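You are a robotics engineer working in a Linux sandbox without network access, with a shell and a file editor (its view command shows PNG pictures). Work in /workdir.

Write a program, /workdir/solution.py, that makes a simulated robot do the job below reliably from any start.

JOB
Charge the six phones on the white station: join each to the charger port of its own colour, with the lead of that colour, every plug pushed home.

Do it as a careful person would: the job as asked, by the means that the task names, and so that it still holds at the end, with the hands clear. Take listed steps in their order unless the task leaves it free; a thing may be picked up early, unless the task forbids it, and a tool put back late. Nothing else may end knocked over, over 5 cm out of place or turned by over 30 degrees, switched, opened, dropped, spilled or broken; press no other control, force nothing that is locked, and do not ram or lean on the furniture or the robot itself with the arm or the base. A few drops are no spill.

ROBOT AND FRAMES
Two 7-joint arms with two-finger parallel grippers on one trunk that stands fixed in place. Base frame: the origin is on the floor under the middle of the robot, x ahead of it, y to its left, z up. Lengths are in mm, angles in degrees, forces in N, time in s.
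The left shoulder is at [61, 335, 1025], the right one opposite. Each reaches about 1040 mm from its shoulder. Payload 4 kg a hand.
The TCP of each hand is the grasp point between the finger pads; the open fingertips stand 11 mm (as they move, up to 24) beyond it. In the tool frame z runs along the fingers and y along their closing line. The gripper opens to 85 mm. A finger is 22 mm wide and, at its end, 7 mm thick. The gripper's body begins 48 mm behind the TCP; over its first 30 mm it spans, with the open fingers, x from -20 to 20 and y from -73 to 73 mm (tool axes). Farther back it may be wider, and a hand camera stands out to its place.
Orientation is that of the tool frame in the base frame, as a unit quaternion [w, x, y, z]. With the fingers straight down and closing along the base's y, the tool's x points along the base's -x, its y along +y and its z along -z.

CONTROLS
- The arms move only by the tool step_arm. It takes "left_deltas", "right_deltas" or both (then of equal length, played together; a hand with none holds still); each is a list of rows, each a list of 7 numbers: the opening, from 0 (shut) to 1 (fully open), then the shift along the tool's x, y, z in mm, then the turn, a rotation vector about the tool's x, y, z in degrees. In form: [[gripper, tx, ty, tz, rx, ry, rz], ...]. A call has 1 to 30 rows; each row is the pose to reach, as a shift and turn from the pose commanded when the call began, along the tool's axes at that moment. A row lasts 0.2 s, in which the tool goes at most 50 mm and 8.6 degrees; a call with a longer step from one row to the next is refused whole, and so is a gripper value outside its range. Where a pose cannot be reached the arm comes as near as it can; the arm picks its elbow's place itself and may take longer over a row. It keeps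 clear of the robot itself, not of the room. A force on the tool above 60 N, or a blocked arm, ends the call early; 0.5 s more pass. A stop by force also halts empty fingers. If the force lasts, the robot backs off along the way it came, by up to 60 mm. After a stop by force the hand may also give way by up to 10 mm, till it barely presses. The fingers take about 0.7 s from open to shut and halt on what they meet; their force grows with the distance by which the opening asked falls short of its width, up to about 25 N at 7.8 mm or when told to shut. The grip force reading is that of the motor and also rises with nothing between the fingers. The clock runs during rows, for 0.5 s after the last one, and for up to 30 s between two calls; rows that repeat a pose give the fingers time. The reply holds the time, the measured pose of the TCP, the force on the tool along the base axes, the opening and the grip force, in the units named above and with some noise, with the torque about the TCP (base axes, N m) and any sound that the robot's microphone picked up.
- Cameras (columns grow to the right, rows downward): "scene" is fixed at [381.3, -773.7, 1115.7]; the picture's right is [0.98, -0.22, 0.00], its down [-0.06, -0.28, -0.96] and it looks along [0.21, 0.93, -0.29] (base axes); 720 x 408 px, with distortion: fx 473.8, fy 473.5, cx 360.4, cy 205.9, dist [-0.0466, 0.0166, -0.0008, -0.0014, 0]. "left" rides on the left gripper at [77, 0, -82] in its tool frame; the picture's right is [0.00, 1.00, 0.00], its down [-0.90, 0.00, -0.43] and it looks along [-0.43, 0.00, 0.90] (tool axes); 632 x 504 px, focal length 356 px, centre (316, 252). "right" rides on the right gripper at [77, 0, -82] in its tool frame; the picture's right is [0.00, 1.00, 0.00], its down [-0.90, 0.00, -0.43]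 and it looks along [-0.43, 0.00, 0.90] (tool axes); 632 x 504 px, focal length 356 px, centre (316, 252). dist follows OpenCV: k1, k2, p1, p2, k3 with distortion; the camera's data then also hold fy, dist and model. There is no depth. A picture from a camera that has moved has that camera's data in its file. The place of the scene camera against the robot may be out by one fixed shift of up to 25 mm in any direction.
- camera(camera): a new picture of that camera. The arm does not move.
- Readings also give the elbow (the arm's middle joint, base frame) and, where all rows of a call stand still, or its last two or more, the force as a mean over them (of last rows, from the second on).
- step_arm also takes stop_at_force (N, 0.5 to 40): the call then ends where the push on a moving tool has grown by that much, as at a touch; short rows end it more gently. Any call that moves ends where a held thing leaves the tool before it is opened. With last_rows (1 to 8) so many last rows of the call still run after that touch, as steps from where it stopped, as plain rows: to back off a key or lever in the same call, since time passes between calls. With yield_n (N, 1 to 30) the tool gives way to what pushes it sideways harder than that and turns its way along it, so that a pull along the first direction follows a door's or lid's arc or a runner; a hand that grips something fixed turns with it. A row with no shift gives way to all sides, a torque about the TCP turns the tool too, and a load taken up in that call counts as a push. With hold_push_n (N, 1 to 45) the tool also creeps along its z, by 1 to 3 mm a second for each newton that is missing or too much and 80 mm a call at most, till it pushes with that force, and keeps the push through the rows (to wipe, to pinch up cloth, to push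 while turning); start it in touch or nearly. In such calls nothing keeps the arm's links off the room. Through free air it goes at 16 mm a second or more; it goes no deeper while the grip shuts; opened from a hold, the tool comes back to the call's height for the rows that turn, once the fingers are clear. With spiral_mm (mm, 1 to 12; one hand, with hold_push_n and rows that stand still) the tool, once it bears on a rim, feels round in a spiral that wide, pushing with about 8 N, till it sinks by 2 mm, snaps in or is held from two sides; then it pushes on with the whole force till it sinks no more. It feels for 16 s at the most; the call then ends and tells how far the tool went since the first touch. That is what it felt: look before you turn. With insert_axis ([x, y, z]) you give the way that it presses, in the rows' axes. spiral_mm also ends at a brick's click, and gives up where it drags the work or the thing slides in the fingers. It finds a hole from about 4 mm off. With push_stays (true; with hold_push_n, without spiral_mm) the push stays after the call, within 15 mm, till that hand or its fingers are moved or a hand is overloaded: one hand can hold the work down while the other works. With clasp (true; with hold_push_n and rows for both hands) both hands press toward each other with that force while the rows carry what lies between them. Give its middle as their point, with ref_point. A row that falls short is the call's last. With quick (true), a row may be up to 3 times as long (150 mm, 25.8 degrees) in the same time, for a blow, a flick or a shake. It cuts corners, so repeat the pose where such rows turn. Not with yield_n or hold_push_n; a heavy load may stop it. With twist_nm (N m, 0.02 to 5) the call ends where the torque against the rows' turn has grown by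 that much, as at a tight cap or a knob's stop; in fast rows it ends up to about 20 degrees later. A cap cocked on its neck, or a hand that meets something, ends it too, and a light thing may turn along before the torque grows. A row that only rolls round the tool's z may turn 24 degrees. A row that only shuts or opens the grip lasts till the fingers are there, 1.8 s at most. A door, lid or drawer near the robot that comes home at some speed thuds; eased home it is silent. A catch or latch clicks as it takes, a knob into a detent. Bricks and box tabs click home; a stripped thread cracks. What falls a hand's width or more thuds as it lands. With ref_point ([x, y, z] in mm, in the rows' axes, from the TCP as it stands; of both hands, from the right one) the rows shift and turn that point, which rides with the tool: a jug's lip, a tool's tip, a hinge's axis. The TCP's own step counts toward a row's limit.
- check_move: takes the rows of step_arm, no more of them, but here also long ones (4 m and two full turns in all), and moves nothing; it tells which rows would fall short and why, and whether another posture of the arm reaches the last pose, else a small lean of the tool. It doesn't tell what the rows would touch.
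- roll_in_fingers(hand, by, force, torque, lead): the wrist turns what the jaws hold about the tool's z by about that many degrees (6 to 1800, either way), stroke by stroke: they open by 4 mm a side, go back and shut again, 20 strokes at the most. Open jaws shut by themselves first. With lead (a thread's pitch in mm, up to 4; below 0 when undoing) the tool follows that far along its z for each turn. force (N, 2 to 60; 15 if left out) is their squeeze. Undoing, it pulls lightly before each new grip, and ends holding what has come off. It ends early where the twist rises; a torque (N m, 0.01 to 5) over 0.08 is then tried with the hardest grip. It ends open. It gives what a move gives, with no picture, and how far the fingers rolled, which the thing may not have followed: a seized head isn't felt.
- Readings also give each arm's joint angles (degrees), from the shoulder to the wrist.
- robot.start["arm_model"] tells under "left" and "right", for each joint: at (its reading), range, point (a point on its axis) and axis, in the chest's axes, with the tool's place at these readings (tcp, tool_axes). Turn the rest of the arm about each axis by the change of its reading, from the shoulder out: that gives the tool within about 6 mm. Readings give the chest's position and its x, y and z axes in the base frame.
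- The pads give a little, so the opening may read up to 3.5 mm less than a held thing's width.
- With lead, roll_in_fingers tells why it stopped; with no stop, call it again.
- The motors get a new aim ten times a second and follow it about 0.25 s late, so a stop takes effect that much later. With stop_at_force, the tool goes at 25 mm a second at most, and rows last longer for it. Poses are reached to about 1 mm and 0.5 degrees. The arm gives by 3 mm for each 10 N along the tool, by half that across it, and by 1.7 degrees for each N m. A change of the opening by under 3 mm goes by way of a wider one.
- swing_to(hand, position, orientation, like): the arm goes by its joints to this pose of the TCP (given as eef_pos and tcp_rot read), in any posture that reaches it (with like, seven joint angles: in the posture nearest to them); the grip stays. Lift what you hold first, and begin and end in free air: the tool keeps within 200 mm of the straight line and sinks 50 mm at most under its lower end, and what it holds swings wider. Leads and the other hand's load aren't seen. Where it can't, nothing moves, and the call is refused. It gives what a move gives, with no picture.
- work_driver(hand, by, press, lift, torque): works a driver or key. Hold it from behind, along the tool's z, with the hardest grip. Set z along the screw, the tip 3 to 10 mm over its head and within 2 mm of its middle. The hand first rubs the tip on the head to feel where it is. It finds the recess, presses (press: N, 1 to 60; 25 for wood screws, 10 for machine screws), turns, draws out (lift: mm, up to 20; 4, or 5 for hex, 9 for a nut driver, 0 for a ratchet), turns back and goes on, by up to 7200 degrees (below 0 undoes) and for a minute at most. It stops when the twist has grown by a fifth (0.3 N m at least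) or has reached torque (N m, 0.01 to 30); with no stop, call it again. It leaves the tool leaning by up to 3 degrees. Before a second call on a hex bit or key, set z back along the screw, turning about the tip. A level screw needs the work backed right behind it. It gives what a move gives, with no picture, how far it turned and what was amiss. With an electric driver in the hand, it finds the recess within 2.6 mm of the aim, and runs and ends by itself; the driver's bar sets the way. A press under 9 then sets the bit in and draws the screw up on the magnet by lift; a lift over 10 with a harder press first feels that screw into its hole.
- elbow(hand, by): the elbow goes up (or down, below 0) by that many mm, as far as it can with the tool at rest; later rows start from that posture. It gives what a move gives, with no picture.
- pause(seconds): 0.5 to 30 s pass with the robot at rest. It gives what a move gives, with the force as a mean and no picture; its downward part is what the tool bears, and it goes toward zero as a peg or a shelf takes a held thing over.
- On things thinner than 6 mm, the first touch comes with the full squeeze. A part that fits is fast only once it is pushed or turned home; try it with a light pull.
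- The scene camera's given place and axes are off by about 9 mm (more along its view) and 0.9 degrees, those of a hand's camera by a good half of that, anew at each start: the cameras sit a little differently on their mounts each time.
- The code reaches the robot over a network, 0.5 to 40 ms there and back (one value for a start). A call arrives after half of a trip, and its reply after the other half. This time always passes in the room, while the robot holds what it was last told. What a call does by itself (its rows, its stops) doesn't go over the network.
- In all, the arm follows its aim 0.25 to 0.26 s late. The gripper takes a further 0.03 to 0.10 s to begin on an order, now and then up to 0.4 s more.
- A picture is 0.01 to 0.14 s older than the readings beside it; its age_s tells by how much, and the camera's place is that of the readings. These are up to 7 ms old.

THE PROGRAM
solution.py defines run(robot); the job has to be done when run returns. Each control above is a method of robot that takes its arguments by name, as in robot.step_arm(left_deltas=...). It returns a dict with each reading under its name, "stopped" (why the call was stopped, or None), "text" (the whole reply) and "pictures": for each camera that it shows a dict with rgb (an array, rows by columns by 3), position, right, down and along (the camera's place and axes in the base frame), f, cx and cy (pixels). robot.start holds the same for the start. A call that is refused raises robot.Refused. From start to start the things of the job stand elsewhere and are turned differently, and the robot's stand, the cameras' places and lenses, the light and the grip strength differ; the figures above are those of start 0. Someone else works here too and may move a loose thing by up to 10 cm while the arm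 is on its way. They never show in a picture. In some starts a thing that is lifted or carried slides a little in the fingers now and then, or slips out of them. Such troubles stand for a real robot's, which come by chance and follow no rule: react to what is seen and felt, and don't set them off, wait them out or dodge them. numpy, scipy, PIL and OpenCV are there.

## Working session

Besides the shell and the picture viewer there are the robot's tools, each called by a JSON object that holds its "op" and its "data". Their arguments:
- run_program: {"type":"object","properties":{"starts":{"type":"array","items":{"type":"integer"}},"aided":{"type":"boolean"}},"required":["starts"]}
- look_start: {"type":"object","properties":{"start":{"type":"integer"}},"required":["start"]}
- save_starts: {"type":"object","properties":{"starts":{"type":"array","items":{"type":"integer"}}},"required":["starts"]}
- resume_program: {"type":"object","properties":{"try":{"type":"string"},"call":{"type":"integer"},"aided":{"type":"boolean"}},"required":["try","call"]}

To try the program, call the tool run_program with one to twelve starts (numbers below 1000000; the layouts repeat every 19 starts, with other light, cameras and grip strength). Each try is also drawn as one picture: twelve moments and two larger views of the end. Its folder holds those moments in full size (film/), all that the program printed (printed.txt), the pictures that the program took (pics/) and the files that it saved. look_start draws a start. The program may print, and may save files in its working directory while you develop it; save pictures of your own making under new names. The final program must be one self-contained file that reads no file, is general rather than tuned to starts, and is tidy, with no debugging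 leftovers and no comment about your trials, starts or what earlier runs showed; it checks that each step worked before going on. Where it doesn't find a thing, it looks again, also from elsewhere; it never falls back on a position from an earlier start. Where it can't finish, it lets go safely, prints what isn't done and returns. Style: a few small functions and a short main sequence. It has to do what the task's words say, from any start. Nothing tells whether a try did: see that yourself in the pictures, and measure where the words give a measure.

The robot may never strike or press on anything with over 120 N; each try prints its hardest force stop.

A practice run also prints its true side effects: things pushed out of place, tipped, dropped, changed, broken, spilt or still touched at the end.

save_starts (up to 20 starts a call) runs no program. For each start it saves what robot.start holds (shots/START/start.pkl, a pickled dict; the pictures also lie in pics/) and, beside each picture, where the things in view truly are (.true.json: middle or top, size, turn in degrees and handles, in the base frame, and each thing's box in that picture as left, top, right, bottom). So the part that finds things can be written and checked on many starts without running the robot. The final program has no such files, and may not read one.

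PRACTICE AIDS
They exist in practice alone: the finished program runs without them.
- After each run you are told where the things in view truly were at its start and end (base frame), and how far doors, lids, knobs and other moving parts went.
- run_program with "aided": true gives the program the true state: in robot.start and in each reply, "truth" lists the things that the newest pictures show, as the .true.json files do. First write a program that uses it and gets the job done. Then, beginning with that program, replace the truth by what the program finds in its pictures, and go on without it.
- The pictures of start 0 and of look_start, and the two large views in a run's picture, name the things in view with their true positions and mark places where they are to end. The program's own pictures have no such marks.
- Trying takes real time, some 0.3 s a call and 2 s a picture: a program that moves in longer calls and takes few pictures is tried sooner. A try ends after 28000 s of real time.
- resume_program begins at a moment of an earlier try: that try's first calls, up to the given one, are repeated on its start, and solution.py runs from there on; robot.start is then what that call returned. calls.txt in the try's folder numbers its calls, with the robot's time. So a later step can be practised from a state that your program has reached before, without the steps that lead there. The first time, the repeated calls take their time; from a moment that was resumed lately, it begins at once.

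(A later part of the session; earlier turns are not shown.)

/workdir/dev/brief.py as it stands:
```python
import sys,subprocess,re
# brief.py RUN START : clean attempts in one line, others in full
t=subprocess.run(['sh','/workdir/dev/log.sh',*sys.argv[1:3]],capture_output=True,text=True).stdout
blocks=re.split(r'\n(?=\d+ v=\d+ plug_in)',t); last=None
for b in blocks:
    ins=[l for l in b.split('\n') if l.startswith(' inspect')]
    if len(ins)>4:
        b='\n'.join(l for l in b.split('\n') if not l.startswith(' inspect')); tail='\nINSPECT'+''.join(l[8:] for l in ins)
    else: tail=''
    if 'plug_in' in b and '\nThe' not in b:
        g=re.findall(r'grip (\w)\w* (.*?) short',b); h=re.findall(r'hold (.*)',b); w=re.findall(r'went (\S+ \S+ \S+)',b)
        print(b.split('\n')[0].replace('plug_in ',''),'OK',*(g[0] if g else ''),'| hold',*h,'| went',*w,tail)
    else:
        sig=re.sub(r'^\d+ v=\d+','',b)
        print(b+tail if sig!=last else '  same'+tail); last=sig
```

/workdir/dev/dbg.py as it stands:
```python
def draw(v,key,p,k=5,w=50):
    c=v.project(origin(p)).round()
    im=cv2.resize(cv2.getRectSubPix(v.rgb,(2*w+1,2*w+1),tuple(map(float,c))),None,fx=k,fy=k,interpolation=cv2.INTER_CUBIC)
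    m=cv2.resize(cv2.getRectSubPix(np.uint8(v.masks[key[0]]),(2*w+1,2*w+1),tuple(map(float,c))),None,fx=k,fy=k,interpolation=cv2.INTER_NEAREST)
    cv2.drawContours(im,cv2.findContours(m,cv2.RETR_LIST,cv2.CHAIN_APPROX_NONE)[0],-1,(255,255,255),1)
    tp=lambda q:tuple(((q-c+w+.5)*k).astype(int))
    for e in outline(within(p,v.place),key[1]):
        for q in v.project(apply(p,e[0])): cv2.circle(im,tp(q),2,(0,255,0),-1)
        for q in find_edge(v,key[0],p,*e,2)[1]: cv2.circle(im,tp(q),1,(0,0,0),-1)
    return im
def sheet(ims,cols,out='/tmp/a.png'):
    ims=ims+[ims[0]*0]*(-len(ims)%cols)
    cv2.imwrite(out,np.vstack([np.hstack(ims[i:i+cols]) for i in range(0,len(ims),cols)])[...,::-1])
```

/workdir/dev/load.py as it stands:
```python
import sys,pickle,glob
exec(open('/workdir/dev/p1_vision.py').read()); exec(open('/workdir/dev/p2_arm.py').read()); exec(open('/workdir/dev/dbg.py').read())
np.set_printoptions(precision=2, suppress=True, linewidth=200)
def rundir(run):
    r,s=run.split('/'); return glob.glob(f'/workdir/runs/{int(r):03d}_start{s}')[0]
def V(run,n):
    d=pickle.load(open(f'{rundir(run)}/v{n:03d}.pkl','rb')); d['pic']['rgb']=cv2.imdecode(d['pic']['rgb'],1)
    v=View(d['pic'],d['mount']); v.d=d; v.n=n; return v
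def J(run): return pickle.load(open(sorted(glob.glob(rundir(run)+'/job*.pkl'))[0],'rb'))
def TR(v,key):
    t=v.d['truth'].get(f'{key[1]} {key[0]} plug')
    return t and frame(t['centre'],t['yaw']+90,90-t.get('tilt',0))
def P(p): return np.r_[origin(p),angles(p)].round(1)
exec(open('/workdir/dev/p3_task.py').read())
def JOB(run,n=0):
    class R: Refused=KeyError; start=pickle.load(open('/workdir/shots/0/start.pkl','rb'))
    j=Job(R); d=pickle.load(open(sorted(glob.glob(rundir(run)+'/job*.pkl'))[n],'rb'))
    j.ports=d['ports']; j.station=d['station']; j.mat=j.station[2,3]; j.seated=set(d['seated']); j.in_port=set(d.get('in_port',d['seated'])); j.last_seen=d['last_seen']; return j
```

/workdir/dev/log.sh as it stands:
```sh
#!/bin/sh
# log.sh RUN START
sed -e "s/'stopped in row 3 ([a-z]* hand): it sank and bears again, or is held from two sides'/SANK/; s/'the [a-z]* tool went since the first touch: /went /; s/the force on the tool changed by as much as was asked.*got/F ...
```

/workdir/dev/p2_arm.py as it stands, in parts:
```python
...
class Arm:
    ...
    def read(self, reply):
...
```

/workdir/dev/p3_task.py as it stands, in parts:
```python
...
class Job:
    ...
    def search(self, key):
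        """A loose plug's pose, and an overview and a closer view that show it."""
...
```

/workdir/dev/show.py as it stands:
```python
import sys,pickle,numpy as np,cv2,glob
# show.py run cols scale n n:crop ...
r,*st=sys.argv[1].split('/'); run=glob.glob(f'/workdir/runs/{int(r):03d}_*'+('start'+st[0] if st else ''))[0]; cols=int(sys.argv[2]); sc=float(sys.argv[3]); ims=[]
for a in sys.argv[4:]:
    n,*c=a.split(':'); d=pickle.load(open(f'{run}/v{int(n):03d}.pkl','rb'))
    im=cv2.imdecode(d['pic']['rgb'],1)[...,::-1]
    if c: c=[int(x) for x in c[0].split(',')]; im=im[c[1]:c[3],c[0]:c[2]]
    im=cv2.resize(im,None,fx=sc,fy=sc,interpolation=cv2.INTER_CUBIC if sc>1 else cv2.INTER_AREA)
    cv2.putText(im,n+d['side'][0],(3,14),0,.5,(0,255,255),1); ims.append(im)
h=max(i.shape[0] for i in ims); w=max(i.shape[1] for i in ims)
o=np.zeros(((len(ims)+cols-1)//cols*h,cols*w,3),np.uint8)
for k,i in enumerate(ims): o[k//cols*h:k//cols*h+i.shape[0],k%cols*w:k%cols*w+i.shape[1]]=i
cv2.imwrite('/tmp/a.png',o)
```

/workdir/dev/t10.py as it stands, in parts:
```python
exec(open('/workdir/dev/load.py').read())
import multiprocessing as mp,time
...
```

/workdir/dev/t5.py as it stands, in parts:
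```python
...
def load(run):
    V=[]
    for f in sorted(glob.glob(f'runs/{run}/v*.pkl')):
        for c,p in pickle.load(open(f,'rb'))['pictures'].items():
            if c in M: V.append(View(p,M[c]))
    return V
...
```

{"op": "run_program", "data": {"starts": [171,172,173,174,175,176,177,178,179,180,182,184], "aided": true}}

```text
start 171: the program ran to its end; ended at 795 s after 419 calls; force stops 0; side effects: none; picture: runs/019_start171/film.png
truly, at the start (base frame, mm): red lead middle [633.0, -112.0, 770.0]; large red plug middle [614.0, -18.0, 772.0], turned 0.0 degrees; small red plug middle [654.0, -22.0, 771.0], turned 0.0 degrees; yellow lead middle [561.0, -325.0, 770.0]; large yellow plug middle [541.0, -231.0, 772.0], turned 0.0 degrees; small yellow plug middle [581.0, -235.0, 771.0], turned 0.0 degrees; blue lead middle [634.0, 100.0, 770.0]; large blue plug middle [615.0, 195.0, 772.0], turned 0.0 degrees; small blue plug middle [655.0, 191.0, 771.0], turned 0.0 degrees; pink lead middle [562.0, 101.0, 770.0]; large pink plug middle [543.0, 195.0, 772.0], turned 0.0 degrees; small pink plug middle [583.0, 191.0, 771.0], turned 0.0 degrees; purple lead middle [633.0, -325.0, 770.0]; large purple plug middle [613.0, -231.0, 772.0], turned 0.0 degrees; small purple plug middle [653.0, -235.0, 771.0], turned 0.0 degrees; orange lead middle [562.0, -112.0, 770.0]
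truly, at the end (base frame, mm): red lead middle [661.0, 37.0, 797.0]; large red plug middle [676.0, 10.0, 788.0], turned -91.0 degrees; small red plug middle [701.0, 128.0, 824.0], turned -92.0 degrees; yellow lead middle [621.0, 44.0, 789.0]; large yellow plug middle [677.0, 78.0, 788.0], turned -90.0 degrees; small yellow plug middle [701.0, 40.0, 823.0], turned -90.0 degrees; blue lead middle [610.0, -89.0, 792.0]; large blue plug middle [676.0, -127.0, 788.0], turned -90.0 degrees; small blue plug middle [700.0, -49.0, 823.0], turned -90.0 degrees; pink lead middle [642.0, -78.0, 809.0]; large pink plug middle [676.0, -59.0, 788.0], turned -90.0 degrees; small pink plug middle [700.0, -136.0, 824.0], turned -90.0 degrees; purple lead middle [602.0, -239.0, 791.0]; large purple plug middle [675.0, -263.0, 788.0], turned -90.0 degrees; small purple plug middle [699.0, -225.0, 823.0], turned -90.0 degrees; orange lead middle [615.0, -256.0, 798.0]
1 drops 0 setbacks ['All twelve plugs are pushed home.\n'] real 2220 sim 794.6 pics 82

start 172: the program ran to its end; ended at 969 s after 546 calls; force stops 0; side effects: none; picture: runs/019_start172/film.png
truly, at the start (base frame, mm): red lead middle [645.0, -50.0, 770.0]; large red plug middle [625.0, 44.0, 772.0], turned 0.0 degrees; small red plug middle [665.0, 41.0, 771.0], turned 0.0 degrees; yellow lead middle [573.0, -263.0, 770.0]; large yellow plug middle [553.0, -169.0, 772.0], turned 0.0 degrees; small yellow plug middle [593.0, -172.0, 771.0], turned 0.0 degrees; blue lead middle [645.0, 163.0, 770.0]; large blue plug middle [625.0, 257.0, 772.0], turned 0.0 degrees; small blue plug middle [665.0, 254.0, 771.0], turned 0.0 degrees; pink lead middle [573.0, 163.0, 770.0]; large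 pink plug middle [553.0, 257.0, 772.0], turned 0.0 degrees; small pink plug middle [593.0, 254.0, 771.0], turned 0.0 degrees; purple lead middle [645.0, -263.0, 770.0]; large purple plug middle [625.0, -169.0, 772.0], turned 0.0 degrees; small purple plug middle [665.0, -172.0, 771.0], turned 0.0 degrees; orange lead middle [573.0, -50.0, 770.0]
truly, at the end (base frame, mm): red lead middle [639.0, 142.0, 789.0]; large red plug middle [687.0, 72.0, 788.0], turned -91.0 degrees; small red plug middle [712.0, 189.0, 823.0], turned -88.0 degrees; yellow lead middle [637.0, 100.0, 787.0]; large yellow plug middle [687.0, 139.0, 788.0], turned -89.0 degrees; small yellow plug middle [712.0, 102.0, 823.0], turned -91.0 degrees; blue lead middle [646.0, -14.0, 790.0]; large blue plug middle [687.0, -64.0, 788.0], turned -90.0 degrees; small blue plug middle [711.0, 14.0, 823.0], turned -89.0 degrees; pink lead middle [618.0, -39.0, 795.0]; large pink plug middle [687.0, 4.0, 788.0], turned -90.0 degrees; small pink plug middle [712.0, -74.0, 824.0], turned -90.0 degrees; purple lead middle [614.0, -180.0, 791.0]; large purple plug middle [687.0, -200.0, 788.0], turned -89.0 degrees; small purple plug middle [711.0, -162.0, 823.0], turned -90.0 degrees; orange lead middle [628.0, -194.0, 798.0]
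4 drops 2 setbacks ['All twelve plugs are pushed home.\n'] real 2679 sim 969.1 pics 100

start 173: the program ran to its end; ended at 836 s after 464 calls; force stops 0; side effects: none; picture: runs/019_start173/film.png
truly, at the start (base frame, mm): red lead middle [585.0, -113.0, 770.0]; large red plug middle [564.0, -19.0, 772.0], turned 0.0 degrees; small red plug middle [604.0, -22.0, 771.0], turned 0.0 degrees; yellow lead middle [514.0, -327.0, 770.0]; large yellow plug middle [494.0, -233.0, 772.0], turned 0.0 degrees; small yellow plug middle [534.0, -236.0, 771.0], turned 0.0 degrees; blue lead middle [583.0, 99.0, 770.0]; large blue plug middle [563.0, 194.0, 772.0], turned 0.0 degrees; small blue plug middle [603.0, 191.0, 771.0], turned 0.0 degrees; pink lead middle [511.0, 99.0, 770.0]; large pink plug middle [491.0, 193.0, 772.0], turned 0.0 degrees; small pink plug middle [531.0, 190.0, 771.0], turned 0.0 degrees; purple lead middle [586.0, -326.0, 770.0]; large purple plug middle [566.0, -232.0, 772.0], turned 0.0 degrees; small purple plug middle [606.0, -235.0, 771.0], turned 0.0 degrees; orange lead middle [513.0, -114.0, 770.0]
truly, at the end (base frame, mm): red lead middle [568.0, 79.0, 788.0]; large red plug middle [627.0, 10.0, 788.0], turned -91.0 degrees; small red plug middle [650.0, 127.0, 823.0], turned -89.0 degrees; yellow lead middle [575.0, 38.0, 789.0]; large yellow plug middle [626.0, 77.0, 788.0], turned -90.0 degrees; small yellow plug middle [650.0, 40.0, 823.0], turned -92.0 degrees; blue lead middle [576.0, -106.0, 792.0]; large blue plug middle [627.0, -127.0, 789.0], turned 91.0 degrees; small blue plug middle [651.0, -49.0, 824.0], turned -89.0 degrees; pink lead middle [560.0, -105.0, 803.0]; large pink plug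 middle [627.0, -59.0, 788.0], turned -89.0 degrees; small pink plug middle [652.0, -138.0, 824.0], turned -89.0 degrees; purple lead middle [554.0, -242.0, 791.0]; large purple plug middle [628.0, -263.0, 788.0], turned -89.0 degrees; small purple plug middle [652.0, -225.0, 823.0], turned -89.0 degrees; orange lead middle [569.0, -257.0, 798.0]
3 drops 0 setbacks ['All twelve plugs are pushed home.\n'] real 2289 sim 836.4 pics 88

start 174: the program ran to its end; ended at 944 s after 538 calls; force stops 0; side effects: none; picture: runs/019_start174/film.png
truly, at the start (base frame, mm): red lead middle [636.0, -110.0, 770.0]; large red plug middle [615.0, -16.0, 772.0], turned 1.0 degrees; small red plug middle [655.0, -19.0, 771.0], turned 1.0 degrees; yellow lead middle [566.0, -324.0, 770.0]; large yellow plug middle [545.0, -230.0, 772.0], turned 1.0 degrees; small yellow plug middle [585.0, -233.0, 771.0], turned 1.0 degrees; blue lead middle [634.0, 103.0, 770.0]; large blue plug middle [613.0, 197.0, 772.0], turned 1.0 degrees; small blue plug middle [653.0, 194.0, 771.0], turned 1.0 degrees; pink lead middle [562.0, 102.0, 770.0]; large pink plug middle [541.0, 196.0, 772.0], turned 1.0 degrees; small pink plug middle [581.0, 193.0, 771.0], turned 1.0 degrees; purple lead middle [638.0, -323.0, 770.0]; large purple plug middle [617.0, -229.0, 772.0], turned 1.0 degrees; small purple plug middle [657.0, -232.0, 771.0], turned 1.0 degrees; orange lead middle [564.0, -111.0, 770.0]
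truly, at the end (base frame, mm): red lead middle [618.0, 81.0, 787.0]; large red plug middle [677.0, 13.0, 788.0], turned -90.0 degrees; small red plug middle [700.0, 130.0, 823.0], turned -88.0 degrees; yellow lead middle [629.0, 41.0, 789.0]; large yellow plug middle [677.0, 80.0, 788.0], turned -89.0 degrees; small yellow plug middle [701.0, 43.0, 823.0], turned -91.0 degrees; blue lead middle [639.0, -103.0, 798.0]; large blue plug middle [678.0, -124.0, 789.0], turned 92.0 degrees; small blue plug middle [702.0, -46.0, 824.0], turned -89.0 degrees; pink lead middle [615.0, -114.0, 795.0]; large pink plug middle [678.0, -56.0, 788.0], turned -89.0 degrees; small pink plug middle [702.0, -133.0, 825.0], turned -90.0 degrees; purple lead middle [606.0, -240.0, 792.0]; large purple plug middle [680.0, -260.0, 788.0], turned -89.0 degrees; small purple plug middle [703.0, -221.0, 823.0], turned -89.0 degrees; orange lead middle [619.0, -254.0, 798.0]
2 drops 4 setbacks ['All twelve plugs are pushed home.\n'] real 2524 sim 943.8 pics 101

start 175: the program ran to its end; ended at 970 s after 565 calls; force stops 0; side effects: none; picture: runs/019_start175/film.png
truly, at the start (base frame, mm): red lead middle [629.0, -15.0, 770.0]; large red plug middle [610.0, 79.0, 772.0], turned 0.0 degrees; small red plug middle [650.0, 76.0, 771.0], turned 0.0 degrees; yellow lead middle [558.0, -228.0, 770.0]; large yellow plug middle [537.0, -134.0, 772.0], turned 0.0 degrees; small yellow plug middle [577.0, -137.0, 771.0], turned 0.0 degrees; blue lead middle [630.0, 198.0, 770.0]; large blue plug middle [610.0, 292.0, 772.0], turned 0.0 degrees; small blue plug middle [650.0, 289.0, 771.0], turned 0.0 degrees; pink lead middle [558.0, 198.0, 770.0]; large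 pink plug middle [538.0, 292.0, 772.0], turned 0.0 degrees; small pink plug middle [578.0, 289.0, 771.0], turned 0.0 degrees; purple lead middle [630.0, -228.0, 770.0]; large purple plug middle [609.0, -134.0, 772.0], turned 0.0 degrees; small purple plug middle [649.0, -137.0, 771.0], turned 0.0 degrees; orange lead middle [558.0, -15.0, 770.0]
truly, at the end (base frame, mm): red lead middle [612.0, 178.0, 789.0]; large red plug middle [672.0, 107.0, 788.0], turned -91.0 degrees; small red plug middle [696.0, 224.0, 823.0], turned -89.0 degrees; yellow lead middle [615.0, 149.0, 791.0]; large yellow plug middle [672.0, 175.0, 788.0], turned -91.0 degrees; small yellow plug middle [696.0, 137.0, 823.0], turned -91.0 degrees; blue lead middle [608.0, 27.0, 792.0]; large blue plug middle [672.0, -29.0, 788.0], turned -91.0 degrees; small blue plug middle [696.0, 48.0, 823.0], turned -89.0 degrees; pink lead middle [605.0, -14.0, 797.0]; large pink plug middle [672.0, 38.0, 788.0], turned -89.0 degrees; small pink plug middle [696.0, -39.0, 824.0], turned 89.0 degrees; purple lead middle [605.0, -124.0, 789.0]; large purple plug middle [672.0, -165.0, 788.0], turned -91.0 degrees; small purple plug middle [696.0, -127.0, 823.0], turned -90.0 degrees; orange lead middle [616.0, -167.0, 801.0]
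5 drops 0 setbacks ['All twelve plugs are pushed home.\n'] real 2516 sim 969.8 pics 107

start 176: the program ran to its end; ended at 831 s after 441 calls; force stops 0; side effects: none; picture: runs/019_start176/film.png
truly, at the start (base frame, mm): red lead middle [645.0, 0.0, 770.0]; large red plug middle [625.0, 94.0, 772.0], turned 0.0 degrees; small red plug middle [665.0, 91.0, 771.0], turned 0.0 degrees; yellow lead middle [573.0, -213.0, 770.0]; large yellow plug middle [553.0, -119.0, 772.0], turned 0.0 degrees; small yellow plug middle [593.0, -122.0, 771.0], turned 0.0 degrees; blue lead middle [645.0, 213.0, 770.0]; large blue plug middle [625.0, 307.0, 772.0], turned 0.0 degrees; small blue plug middle [665.0, 304.0, 771.0], turned 0.0 degrees; pink lead middle [573.0, 213.0, 770.0]; large pink plug middle [553.0, 307.0, 772.0], turned 0.0 degrees; small pink plug middle [593.0, 304.0, 771.0], turned 0.0 degrees; purple lead middle [645.0, -213.0, 770.0]; large purple plug middle [625.0, -119.0, 772.0], turned 0.0 degrees; small purple plug middle [665.0, -122.0, 771.0], turned 0.0 degrees; orange lead middle [573.0, 0.0, 770.0]
truly, at the end (base frame, mm): red lead middle [630.0, 191.0, 787.0]; large red plug middle [687.0, 122.0, 788.0], turned -92.0 degrees; small red plug middle [711.0, 239.0, 823.0], turned -89.0 degrees; yellow lead middle [635.0, 161.0, 789.0]; large yellow plug middle [687.0, 189.0, 788.0], turned -89.0 degrees; small yellow plug middle [712.0, 153.0, 823.0], turned -91.0 degrees; blue lead middle [636.0, 21.0, 786.0]; large blue plug middle [687.0, -14.0, 789.0], turned 90.0 degrees; small blue plug middle [712.0, 63.0, 823.0], turned -89.0 degrees; pink lead middle [622.0, 10.0, 801.0]; large pink plug middle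 [687.0, 54.0, 788.0], turned -90.0 degrees; small pink plug middle [711.0, -24.0, 825.0], turned -90.0 degrees; purple lead middle [614.0, -129.0, 789.0]; large purple plug middle [687.0, -150.0, 788.0], turned -90.0 degrees; small purple plug middle [711.0, -113.0, 823.0], turned -89.0 degrees; orange lead middle [628.0, -144.0, 797.0]
1 drops 0 setbacks ['All twelve plugs are pushed home.\n'] real 2252 sim 830.7 pics 82

start 177: the program ran to its end; ended at 2622 s after 1337 calls; force stops 0; side effects: none; picture: runs/019_start177/film.png
truly, at the start (base frame, mm): red lead middle [535.0, -172.0, 770.0]; large red plug middle [515.0, -78.0, 772.0], turned 0.0 degrees; small red plug middle [555.0, -82.0, 771.0], turned 0.0 degrees; yellow lead middle [463.0, -385.0, 770.0]; large yellow plug middle [443.0, -291.0, 772.0], turned 0.0 degrees; small yellow plug middle [483.0, -295.0, 771.0], turned 0.0 degrees; blue lead middle [535.0, 40.0, 770.0]; large blue plug middle [515.0, 135.0, 772.0], turned 0.0 degrees; small blue plug middle [555.0, 131.0, 771.0], turned 0.0 degrees; pink lead middle [463.0, 40.0, 770.0]; large pink plug middle [443.0, 135.0, 772.0], turned 0.0 degrees; small pink plug middle [483.0, 131.0, 771.0], turned 0.0 degrees; purple lead middle [535.0, -385.0, 770.0]; large purple plug middle [515.0, -291.0, 772.0], turned 0.0 degrees; small purple plug middle [555.0, -295.0, 771.0], turned 0.0 degrees; orange lead middle [463.0, -172.0, 770.0]
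truly, at the end (base frame, mm): red lead middle [518.0, 22.0, 787.0]; large red plug middle [577.0, -50.0, 788.0], turned -93.0 degrees; small red plug middle [602.0, 68.0, 823.0], turned -89.0 degrees; yellow lead middle [525.0, 11.0, 785.0]; large yellow plug middle [578.0, 17.0, 789.0], turned -90.0 degrees; small yellow plug middle [602.0, -20.0, 823.0], turned -90.0 degrees; blue lead middle [573.0, -131.0, 803.0]; large blue plug middle [578.0, -187.0, 788.0], turned 90.0 degrees; small blue plug middle [601.0, -109.0, 823.0], turned -87.0 degrees; pink lead middle [515.0, -172.0, 796.0]; large pink plug middle [578.0, -119.0, 788.0], turned -89.0 degrees; small pink plug middle [602.0, -197.0, 824.0], turned 90.0 degrees; purple lead middle [511.0, -303.0, 809.0]; large purple plug middle [578.0, -323.0, 787.0], turned -89.0 degrees; small purple plug middle [602.0, -285.0, 823.0], turned -90.0 degrees; orange lead middle [518.0, -308.0, 818.0]
5 drops 16 setbacks ['All twelve plugs are pushed home.\n'] real 6542 sim 2622.3 pics 289

start 178: the program ran to its end; ended at 1396 s after 835 calls; force stops 0; side effects: none; picture: runs/019_start178/film.png
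truly, at the start (base frame, mm): red lead middle [539.0, -118.0, 770.0]; large red plug middle [518.0, -24.0, 772.0], turned 1.0 degrees; small red plug middle [558.0, -27.0, 771.0], turned 1.0 degrees; yellow lead middle [470.0, -332.0, 770.0]; large yellow plug middle [449.0, -238.0, 772.0], turned 1.0 degrees; small yellow plug middle [489.0, -241.0, 771.0], turned 1.0 degrees; blue lead middle [537.0, 95.0, 770.0]; large blue plug middle [516.0, 189.0, 772.0], turned 1.0 degrees; small blue plug middle [556.0, 186.0, 771.0], turned 1.0 degrees; pink lead middle [465.0, 94.0, 770.0]; large pink plug middle [444.0, 188.0, 772.0], turned 1.0 degrees; small pink plug middle [484.0, 185.0, 771.0], turned 1.0 degrees; purple lead middle [542.0, -331.0, 770.0]; large purple plug middle [521.0, -237.0, 772.0], turned 1.0 degrees; small purple plug middle [561.0, -240.0, 771.0], turned 1.0 degrees; orange lead middle [468.0, -119.0, 770.0]
truly, at the end (base frame, mm): red lead middle [519.0, 77.0, 788.0]; large red plug middle [580.0, 5.0, 788.0], turned -91.0 degrees; small red plug middle [603.0, 123.0, 823.0], turned -89.0 degrees; yellow lead middle [527.0, 37.0, 790.0]; large yellow plug middle [580.0, 73.0, 788.0], turned -90.0 degrees; small yellow plug middle [604.0, 35.0, 824.0], turned -90.0 degrees; blue lead middle [514.0, -95.0, 792.0]; large blue plug middle [582.0, -132.0, 788.0], turned -90.0 degrees; small blue plug middle [605.0, -54.0, 823.0], turned -89.0 degrees; pink lead middle [513.0, -100.0, 797.0]; large pink plug middle [581.0, -64.0, 788.0], turned -89.0 degrees; small pink plug middle [606.0, -142.0, 824.0], turned -90.0 degrees; purple lead middle [513.0, -229.0, 792.0]; large purple plug middle [584.0, -267.0, 788.0], turned -91.0 degrees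; small purple plug middle [607.0, -229.0, 823.0], turned -90.0 degrees; orange lead middle [504.0, -193.0, 786.0]
5 drops 15 setbacks ['Not plugged in: small orange plug.\n'] real 3177 sim 1395.9 pics 201

start 179: the program ran to its end; ended at 2444 s after 1384 calls; force stops 0; side effects: none; picture: runs/019_start179/film.png
truly, at the start (base frame, mm): red lead middle [545.0, 50.0, 770.0]; large red plug middle [525.0, 144.0, 772.0], turned 0.0 degrees; small red plug middle [565.0, 141.0, 771.0], turned 0.0 degrees; yellow lead middle [473.0, -163.0, 770.0]; large yellow plug middle [453.0, -69.0, 772.0], turned 0.0 degrees; small yellow plug middle [493.0, -72.0, 771.0], turned 0.0 degrees; blue lead middle [545.0, 263.0, 770.0]; large blue plug middle [525.0, 357.0, 772.0], turned 0.0 degrees; small blue plug middle [565.0, 354.0, 771.0], turned 0.0 degrees; pink lead middle [473.0, 263.0, 770.0]; large pink plug middle [453.0, 357.0, 772.0], turned 0.0 degrees; small pink plug middle [493.0, 354.0, 771.0], turned 0.0 degrees; purple lead middle [545.0, -163.0, 770.0]; large purple plug middle [525.0, -69.0, 772.0], turned 0.0 degrees; small purple plug middle [565.0, -72.0, 771.0], turned 0.0 degrees; orange lead middle [473.0, 50.0, 770.0]
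truly, at the end (base frame, mm): red lead middle [527.0, 242.0, 788.0]; large red plug middle [587.0, 172.0, 788.0], turned -92.0 degrees; small red plug middle [611.0, 289.0, 823.0], turned -89.0 degrees; yellow lead middle [533.0, 208.0, 790.0]; large yellow plug middle [587.0, 240.0, 788.0], turned -92.0 degrees; small yellow plug middle [612.0, 203.0, 823.0], turned -91.0 degrees; blue lead middle [565.0, 73.0, 802.0]; large blue plug middle [587.0, 36.0, 788.0], turned 90.0 degrees; small blue plug middle [611.0, 114.0, 823.0], turned 89.0 degrees; pink lead middle [550.0, 41.0, 793.0]; large pink plug middle [587.0, 104.0, 788.0], turned -89.0 degrees; small pink plug middle [611.0, 27.0, 824.0], turned -90.0 degrees; purple lead middle [514.0, -78.0, 789.0]; large purple plug middle [587.0, -100.0, 788.0], turned -89.0 degrees; small purple plug middle [611.0, -63.0, 823.0], turned -89.0 degrees; orange lead middle [528.0, -95.0, 797.0]
4 drops 23 setbacks ['All twelve plugs are pushed home.\n'] real 5696 sim 2444.3 pics 299

start 180: the program ran to its end; ended at 1209 s after 668 calls; force stops 0; side effects: none; picture: runs/019_start180/film.png
truly, at the start (base frame, mm): red lead middle [630.0, 24.0, 770.0]; large red plug middle [611.0, 118.0, 772.0], turned 0.0 degrees; small red plug middle [651.0, 115.0, 771.0], turned 0.0 degrees; yellow lead middle [558.0, -189.0, 770.0]; large yellow plug middle [538.0, -95.0, 772.0], turned 0.0 degrees; small yellow plug middle [578.0, -98.0, 771.0], turned 0.0 degrees; blue lead middle [631.0, 237.0, 770.0]; large blue plug middle [611.0, 331.0, 772.0], turned 0.0 degrees; small blue plug middle [651.0, 328.0, 771.0], turned 0.0 degrees; pink lead middle [559.0, 237.0, 770.0]; large pink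 plug middle [539.0, 331.0, 772.0], turned 0.0 degrees; small pink plug middle [579.0, 328.0, 771.0], turned 0.0 degrees; purple lead middle [630.0, -189.0, 770.0]; large purple plug middle [610.0, -95.0, 772.0], turned 0.0 degrees; small purple plug middle [650.0, -98.0, 771.0], turned 0.0 degrees; orange lead middle [559.0, 24.0, 770.0]
truly, at the end (base frame, mm): red lead middle [613.0, 218.0, 789.0]; large red plug middle [673.0, 146.0, 788.0], turned -91.0 degrees; small red plug middle [698.0, 263.0, 823.0], turned -89.0 degrees; yellow lead middle [622.0, 142.0, 791.0]; large yellow plug middle [672.0, 213.0, 788.0], turned -87.0 degrees; small yellow plug middle [696.0, 171.0, 816.0], turned -72.0 degrees; blue lead middle [609.0, 47.0, 791.0]; large blue plug middle [673.0, 10.0, 789.0], turned -91.0 degrees; small blue plug middle [697.0, 88.0, 823.0], turned -89.0 degrees; pink lead middle [625.0, 66.0, 799.0]; large pink plug middle [673.0, 78.0, 788.0], turned -90.0 degrees; small pink plug middle [697.0, -1.0, 824.0], turned -90.0 degrees; purple lead middle [605.0, -102.0, 803.0]; large purple plug middle [673.0, -126.0, 788.0], turned -89.0 degrees; small purple plug middle [697.0, -89.0, 823.0], turned -90.0 degrees; orange lead middle [610.0, -107.0, 812.0]
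5 drops 16 setbacks ['Not plugged in: small yellow plug.\n'] real 2964 sim 1209.2 pics 127

start 182: the program ran to its end; ended at 784 s after 429 calls; force stops 0; side effects: none; picture: runs/019_start182/film.png
truly, at the start (base frame, mm): red lead middle [645.0, -150.0, 770.0]; large red plug middle [625.0, -56.0, 772.0], turned 0.0 degrees; small red plug middle [665.0, -59.0, 771.0], turned 0.0 degrees; yellow lead middle [573.0, -363.0, 770.0]; large yellow plug middle [553.0, -269.0, 772.0], turned 0.0 degrees; small yellow plug middle [593.0, -272.0, 771.0], turned 0.0 degrees; blue lead middle [645.0, 63.0, 770.0]; large blue plug middle [625.0, 157.0, 772.0], turned 0.0 degrees; small blue plug middle [665.0, 154.0, 771.0], turned 0.0 degrees; pink lead middle [573.0, 63.0, 770.0]; large pink plug middle [553.0, 157.0, 772.0], turned 0.0 degrees; small pink plug middle [593.0, 154.0, 771.0], turned 0.0 degrees; purple lead middle [645.0, -363.0, 770.0]; large purple plug middle [625.0, -269.0, 772.0], turned 0.0 degrees; small purple plug middle [665.0, -272.0, 771.0], turned 0.0 degrees; orange lead middle [573.0, -150.0, 770.0]
truly, at the end (base frame, mm): red lead middle [630.0, 41.0, 787.0]; large red plug middle [687.0, -28.0, 788.0], turned -91.0 degrees; small red plug middle [711.0, 90.0, 823.0], turned -90.0 degrees; yellow lead middle [634.0, 2.0, 789.0]; large yellow plug middle [687.0, 39.0, 788.0], turned -89.0 degrees; small yellow plug middle [711.0, 3.0, 823.0], turned -90.0 degrees; blue lead middle [632.0, -132.0, 786.0]; large blue plug middle [687.0, -164.0, 789.0], turned 90.0 degrees; small blue plug middle [711.0, -87.0, 823.0], turned -89.0 degrees; pink lead middle [625.0, -131.0, 801.0]; large pink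 plug middle [687.0, -96.0, 788.0], turned -90.0 degrees; small pink plug middle [711.0, -174.0, 824.0], turned -90.0 degrees; purple lead middle [614.0, -280.0, 791.0]; large purple plug middle [687.0, -300.0, 788.0], turned -90.0 degrees; small purple plug middle [711.0, -262.0, 823.0], turned -90.0 degrees; orange lead middle [628.0, -295.0, 798.0]
1 drops 0 setbacks ['All twelve plugs are pushed home.\n'] real 2234 sim 783.6 pics 82

start 184: the program ran to its end; ended at 1454 s after 829 calls; force stops 0; side effects: none; picture: runs/019_start184/film.png
truly, at the start (base frame, mm): red lead middle [595.0, -100.0, 770.0]; large red plug middle [575.0, -6.0, 772.0], turned 0.0 degrees; small red plug middle [615.0, -9.0, 771.0], turned 0.0 degrees; yellow lead middle [523.0, -313.0, 770.0]; large yellow plug middle [503.0, -219.0, 772.0], turned 0.0 degrees; small yellow plug middle [543.0, -222.0, 771.0], turned 0.0 degrees; blue lead middle [595.0, 113.0, 770.0]; large blue plug middle [575.0, 207.0, 772.0], turned 0.0 degrees; small blue plug middle [615.0, 204.0, 771.0], turned 0.0 degrees; pink lead middle [523.0, 113.0, 770.0]; large pink plug middle [503.0, 207.0, 772.0], turned 0.0 degrees; small pink plug middle [543.0, 204.0, 771.0], turned 0.0 degrees; purple lead middle [595.0, -313.0, 770.0]; large purple plug middle [575.0, -219.0, 772.0], turned 0.0 degrees; small purple plug middle [615.0, -222.0, 771.0], turned 0.0 degrees; orange lead middle [523.0, -100.0, 770.0]
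truly, at the end (base frame, mm): red lead middle [578.0, 93.0, 787.0]; large red plug middle [638.0, 22.0, 787.0], turned -92.0 degrees; small red plug middle [662.0, 139.0, 823.0], turned -89.0 degrees; yellow lead middle [589.0, 53.0, 788.0]; large yellow plug middle [638.0, 90.0, 788.0], turned -90.0 degrees; small yellow plug middle [662.0, 53.0, 824.0], turned -91.0 degrees; blue lead middle [638.0, -60.0, 821.0]; large blue plug middle [638.0, -114.0, 788.0], turned -91.0 degrees; small blue plug middle [662.0, -36.0, 823.0], turned 90.0 degrees; pink lead middle [595.0, -56.0, 793.0]; large pink plug middle [638.0, -46.0, 788.0], turned -89.0 degrees; small pink plug middle [662.0, -124.0, 823.0], turned 89.0 degrees; purple lead middle [564.0, -229.0, 790.0]; large purple plug middle [638.0, -250.0, 788.0], turned -90.0 degrees; small purple plug middle [662.0, -213.0, 823.0], turned -89.0 degrees; orange lead middle [578.0, -244.0, 798.0]
3 drops 10 setbacks ['All twelve plugs are pushed home.\n'] real 3929 sim 1454.4 pics 166
```

```bash
cd /workdir; cat > dev/ev.sh <<'E'
#!/bin/sh
# ev.sh RUN START... : the setbacks in one line each
r=$1; shift
for s in "$@"; do echo "== $s"; sh /workdir/dev/log.sh $r $s | grep -E "^The|pop|left the tool|thud" | grep -v dropped | sed 's/ plug:/:/; s/^The//; s/it is nowhere to be seen/UNSEEN/; s/it cant be plugged in from how it lay/HOWLAY/; s/the fingers missed it/MISSED/; s/the hand was stopped on its way/STOPPED/; s/no hand reaches it/NOREACH/; s/the other hand couldnt take it to its port/OTHER/; s/it has slid in the fingers/SLID/' | cut -c1-50 | uniq -c | sed 's/^ *//; s/^1 *//' | tr '\n' '|'; echo; done
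E
sh dev/ev.sh 19 178 180 177 179 184 174; python3 dev/brief.py 19 180 | grep -v "^ route" | awk '/plug_in yellowS/{f=1} f' | cut -c1-120 | head -36
```

```text
== 178
DROP redL 2 2 -72. 102. 77. 0.1|# 142 268 heard: thud|DROP yellowS 16 38 -62. 176. 204. 0.0|DROP yellowS 2 11 -79. 165. 78. 0.0|DROP purpleS 2 6 -31. -134. 78. 0.1|DROP orangeS 2 13 -46. -149. 78. 0.2|5 S orange: NOREACH.|
== 180
DROP redL 2 12 -63. 101. 79. 0.2|DROP yellowS 16 1 -91. -144. 77. 0.0|DROP yellowS 16 8 -76. -97. 207. 0.0|S orange: STOPPED.|# 326 655.8 row 5 right: the held thing left the |S orange: STOPPED.|# 375 766 heard: thud|DROP pinkL 16 7 -90. 287. 128. 0.1|# 394 808.6 heard: thud|DROP pinkL 16 12 -95. 267. 198. 0.0|5 S yellow: MISSED.|9 S yellow: NOREACH.|
== 177
DROP yellowS 16 2 -84. -140. 100. 0.0|S yellow: HOWLAY.|L yellow: the hands cant meet.|S yellow: MISSED.|7 L yellow: MISSED.|S yellow: UNSEEN.|S yellow: HOWLAY.|DROP orangeS 2 7 -77. -53. 78. 0.0|DROP orangeS 2 4 -53. -24. 78. 0.1|DROP blueS 16 12 -76. 280. 170. 0.1|DROP blueS 16 54 -61. 19. 79. 0.1|S blue: MISSED.|2 S blue: HOWLAY.|S orange: it didnt snap home.|
== 179
DROP redS 2 10 -28. 156. 77. 0.0|DROP redL 2 20 -55. 102. 78. 0.1|DROP purpleL 2 9 -64. -154. 77. 0.0|# 347 671.5 heard: thud|DROP blueS 16 14 -77. 278. 186. 0.0|4 S blue: UNSEEN.|S blue: it is no longer where it was.|S blue: UNSEEN.|S blue: NOREACH.|8 L blue: MISSED.|S pink: SLID.|6 S blue: MISSED.|S blue: HOWLAY.|
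== 184
# 265 524.8 heard: thud|DROP pinkL 16 11 -93. 285. 161. 0.0|L pink: HOWLAY.|DROP blueS 16 8 -82. 284. 137. 0.1|3 S blue: MISSED.|2 S blue: HOWLAY.|S blue: MISSED.|DROP blueS 2 11 -38. 58. 78. 0.1|3 S blue: MISSED.|
== 174
DROP purpleS 2 6 -33. -133. 77. 0.0|# 284 526.4 heard: thud|DROP pinkL 16 8 -90. 287. 137. 0.0|L pink: HOWLAY.|3 L blue: HOWLAY.|
126 v=29 plug_in yellowS
 m 30 31 32 yellowS 0.9 578.3 -96.5 772. 90.1 -0.3 -0.2 578 -98 771 90 0
 grip right 20.5 0 True -1 -0. -35. 0. short 0.4 0.1 0.1 12.3
The DROP yellowS 16 1 -91. -144. 77. 0.0
TheS yellow plug: dropped.
146 v=32 plug_in yellowS
 m 33 34 35 yellowS 0.91 585.7 -101.2 772.2 86.5 0.6 -2.6 585 -103 771 87 0
 grip right 17.5 0 True 12 -1. -25. 3. short 1.7 0.5 -0.4 12.4
The DROP yellowS 16 8 -76. -97. 207. 0.0
TheS yellow plug: dropped.
165 v=35 yellowL OK r 24 0 True 0 -2. -35. 3. | hold 4.5 1 -1.2 0.03 | went 9.1 0.5 1.8 
190 v=39 yellowS OK l 20.5 0 True -1 1. -7. -10. | hold -0.9 -9 -0.7 0.12 | went 7 0.6 1.9 
214 v=43 purpleL OK r 24 0 True -6 0. -7. -0. | hold -0 -2 0.8 0.03 | went 7.7 0.3 1.1 
238 v=47 purpleS OK r 20.5 0 True -4 1. -7. -5. | hold -1.2 -6 -0.6 0.09 | went 6.8 0.7 1.3 
261 v=51 orangeL OK l 24 0 True -6 -0. -7. 0. | hold -0.8 -2 -0.8 0.09 | went 8 -0.7 1.4 
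285 v=55 plug_in orangeS
 m 56 57 58 orangeS 0.88 573.3 115.6 772.2 96.2 -1.4 11.4 
 grip right 20.5 0 True 4 1. -7. -11. short -0.1 -1.7 1.4 12.3
 # 301 604.4 "row 3 right: FORCE"
 # 301 force right 7.3 -0.4 -4.3 573.7 110.2 795.9
TheS orange plug: the hand was stopped on its way.
 set down at 570.21 99.22 767.39 90 56.54007435823718
 # 306 611.6 "row 17 right: FORCE"
308 v=59 plug_in orangeS
 m 60 61 62 orangeS 0.9 569.3 98.9 771.3 95.6 0.5 5. 
 # 323 force right -1.4 -0.3 4.1 571.3 94.6 795.1
 # 324 force right 2.6 0.8 3.8 574.5 94.7 795.5
 grip right 20.5 0 True 7 1. -7. -5. short 0.4 -4.8 2.6 12.2
 # 326 655.8 row 5 right: the held thing left the tool
TheS orange plug: the hand was stopped on its way.
 set down at 570.21 94.22 767.39 90 53.872541596635514
 # 331 659.9 "row 6 right: FORCE"
333 v=63 orangeS OK r 20.5 0 True -6 0. -7. -0. | hold -0.4 0 -0.4 0.04 | went 7.6 -1.4 2.1 
358 v=67 plug_in pinkL
 m 68 69 70 pinkL 0.9 539.1 331.4 772.5 89.7 -0.2 -1.4 539 331 772 90 0
 grip left 24 0 True -6 -0. -7. 1. short -0.2 -0.4 1.4 16.2
```

```bash
cd /workdir; sh dev/log.sh 19 180 | grep -v "^ route" | awk '/inspect yellowS/{f=1} f' | cut -c1-120 | head -16; for a in "178 orangeS" "177 yellowL" "179 blue" "184 blueS"; do set -- $a; echo == $a; sh dev/log.sh 19 $1 | grep -B3 -E "missed|no hand" | grep -E "^ m |grip" | cut -c1-120 | head -6; done
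```

```text
 inspect yellowS 3.6
 inspect yellowL 0.6
 inspect redS -1.6
534 v=101 plug_in yellowS
 inspect yellowS 3.6
 # 541 1075 "row 6 left: FORCE"
 grip left 20.5 0 True -7 -0. -7. 0. short 0.9 -1.4 2.6 0.0
TheS yellow plug: the fingers missed it.
544 v=102 plug_in yellowS
 inspect yellowS 6.2
 grip left 20.5 -5 True -4 -0. -7. 0. short 0.9 -1.3 1.7 0.0
TheS yellow plug: the fingers missed it.
554 v=103 plug_in yellowS
 inspect yellowS 6.3
 grip left 20.5 0 True 5 -0. -7. 0. short -0.6 -1.1 1.5 0.0
TheS yellow plug: the fingers missed it.
== 178 orangeS
 m 62 63 64 orangeS 0.81 581.1 -226.9 778.7 -52.6 27.9 -23. 
 m 74 77 orangeS 0.32 625.9 7.8 810.8 57.3 35.8 -84.1 
 m 78 79 orangeS 0 None 
 m 78 80 orangeS 0 None 
 m 81 82 orangeS 0.74 581.8 -226.4 777.6 -58.2 19.2 -24.6 
 m 84 85 orangeS 0.58 581.9 -227. 777.6 -52.4 24.7 -24.7 
== 177 yellowL
 grip left 20.5 0 True 6 1. -7. -5. short 0.8 -0.4 6. 0
 grip right 24 0 True 19 -0. -15. 0. short -0.1 0.3 4.7 0
 grip left 14.6 -27 False 15 -0. 0. 1. short -0.1 -0.1 6. 0
 grip right 14.6 -27 False 37 0. 0. 4. short -0.3 -0.8 6.1 0
 grip right 21 -5 True 53 -1. -25. 2. short -0.1 -0.1 7.3 0
 grip left 21 0 True 50 -0. -7. 3. short 0.5 -0.5 6.4 0
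== 179 blue
 m 164 166 blueS 0.51 510.1 371.9 772.3 2.2 0.5 2.5 496 377 773 122 9
 m 167 168 blueS 0.55 607.1 52. 779.7 107.1 -24.1 -19.1 496 377 773 122 9
 m 169 170 blueS 0.41 511.2 372.3 770.1 2.4 -25.4 5.3 496 377 773 122 9
 grip left 24 0 True 59 0. -25. -0. short 1.4 -0.2 7.5 0
 grip left 24 10 False 39 0. -0. 3. short 0. -0.2 7.4 0
 grip left 14.6 -27 False 42 -0. -15. 1. short -0.2 -2.4 3.9 0.5
== 184 blueS
 grip left 17.5 0 True 22 -0. -7. 4. short 0.3 -0.3 7.2 0
 grip left 17.5 0 True 37 -0. -7. 3. short -0.5 -0. 7.2 0
 grip left 20.5 -5 True 33 0. -35. -0. short -0.1 0. 6. 0
 grip right 20.5 0 True 27 1. -7. -4. short 0.5 -1. 4.5 0
 grip left 14.6 -27 False 26 -0. 0. -5. short -1. 0.1 7.5 0
 grip left 14.6 -27 False 33 -0. 0. -5. short -0.8 0.4 5.3 0
```

```bash
cd /workdir; cat > dev/missed.py <<'E'
exec(open('/workdir/dev/load.py').read())
import re
# hover views before the setbacks that match
ims=[]
for a in sys.argv[2:]:
    run,*pick=a.split(':'); t=open(rundir(run)+'/log.txt').read(); found=[]
    for b in re.split(r'\n(?=\[\d+ t=\S+ v=\d+\] plug_in)',t):
        m=re.findall(r'measure \[\d+, (\d+), (\d+)\] (\(.*?\))',b)
        if m and re.search(sys.argv[1],b): found.append(m[-1])
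    for k in pick:
        v=V(run,int(found[int(k)][1])); im=cv2.resize(v.rgb[130:330,191:441,::-1],None,fx=1.5,fy=1.5,interpolation=2)
        cv2.putText(im,f'{run} {v.n} {found[int(k)][2]}',(3,14),0,.45,(255,255,255),1); ims.append(im)
while len(ims)%4: ims.append(ims[0]*0)
cv2.imwrite('/tmp/a.png',np.vstack([np.hstack(ims[k:k+4]) for k in range(0,len(ims),4)]))
E
python3 dev/missed.py "missed|no hand|stopped on" 19/178:0 19/177:0:1 19/179:0:9 19/184:0:4 19/180:0; cp /tmp/a.png /tmp/b1.png; python3 dev/show.py 19/180 4 1.5 99:191,150,441,350 103:191,150,441,350 100:191,150,441,350 110:191,150,441,350; python3 -c "
import cv2,numpy as np
cv2.imwrite('/tmp/a.png',np.vstack([cv2.imread('/tmp/b1.png'),cv2.imread('/tmp/a.png')]))"
```

```text
(no output)
```

View /tmp/a.png

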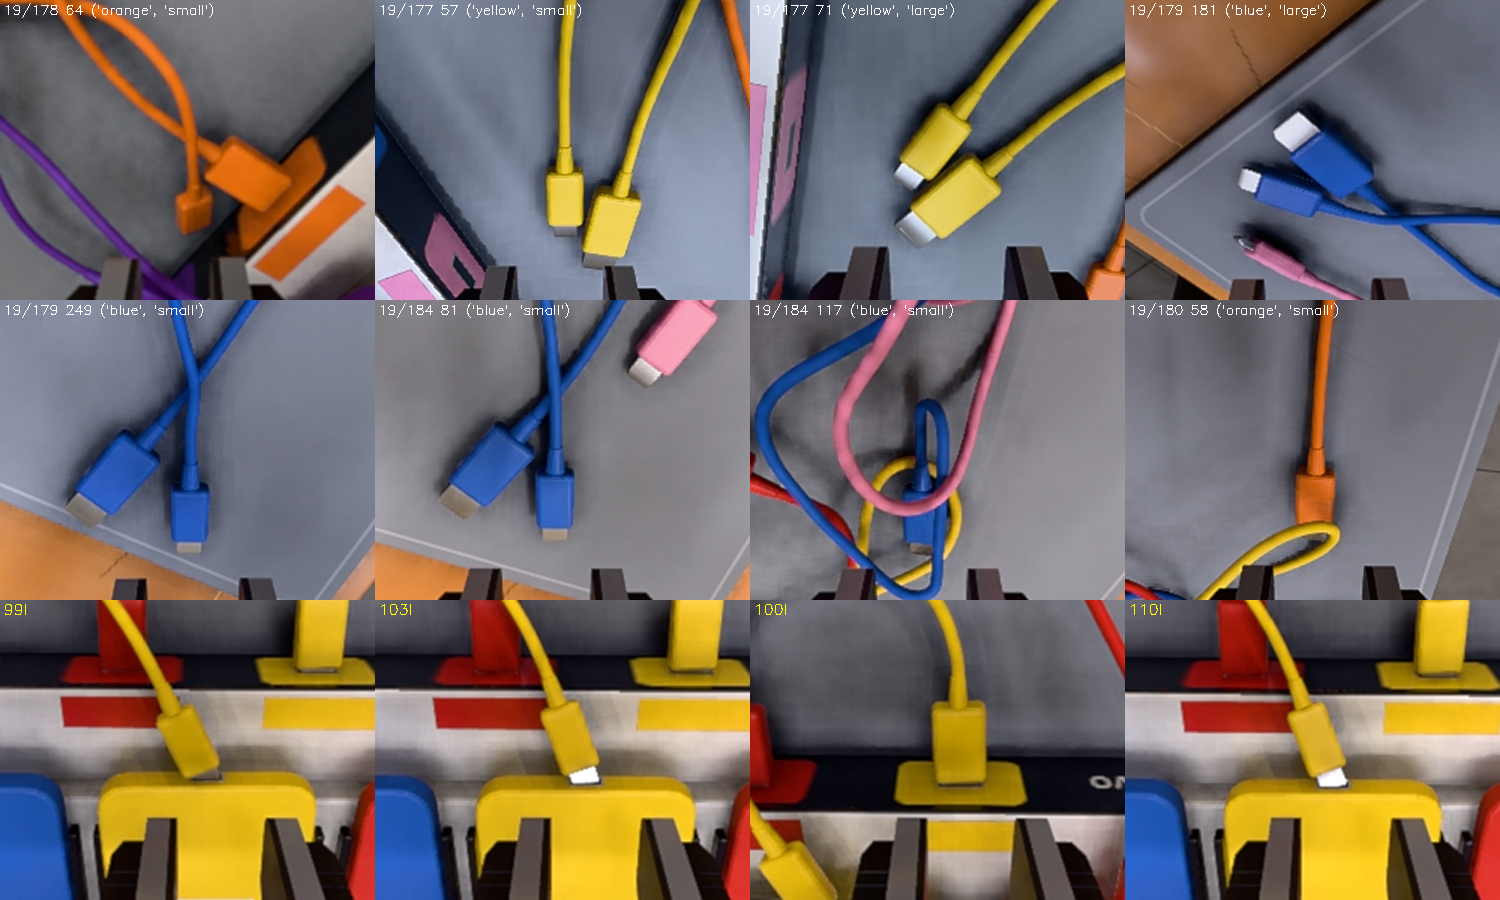

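```bash
cd /workdir; ls; ls dev; wc -l dev/p*.py; cat dev/build.sh
```

```text
dev
mont.py
pics
runs
shots
solution.py
start0
base0.py
base1.py
brief.py
build.sh
cal0.pkl
dbg.py
ed.py
ev.py
ev.sh
load.py
log.sh
missed.py
p1_v10.py
p1_v16.py
p1_vision.py
p2_arm.py
p2_v10.py
p2_v16.py
p3_old.py
p3_task.py
p3_v10.py
p3_v14.py
p3_v16.py
p8_drop.py
p9_debug.py
resume.py
show.py
t1.py
t10.py
t2.py
t3.py
t4.py
t5.py
t6.py
t7.py
t8.py
t9.py
tile.py
vis.py
vis_old.py
   423 dev/p1_v10.py
   443 dev/p1_v16.py
   457 dev/p1_vision.py
   142 dev/p2_arm.py
   107 dev/p2_v10.py
   138 dev/p2_v16.py
   192 dev/p3_old.py
   528 dev/p3_task.py
   369 dev/p3_v10.py
   470 dev/p3_v14.py
   496 dev/p3_v16.py
    19 dev/p8_drop.py
    53 dev/p9_debug.py
  3837 total
cd /workdir; cat dev/p1_vision.py dev/p2_arm.py dev/p3_task.py > solution.py
[ "$1" = final ] || cat dev/p9_debug.py >> solution.py
python3 -c "import solution"
```

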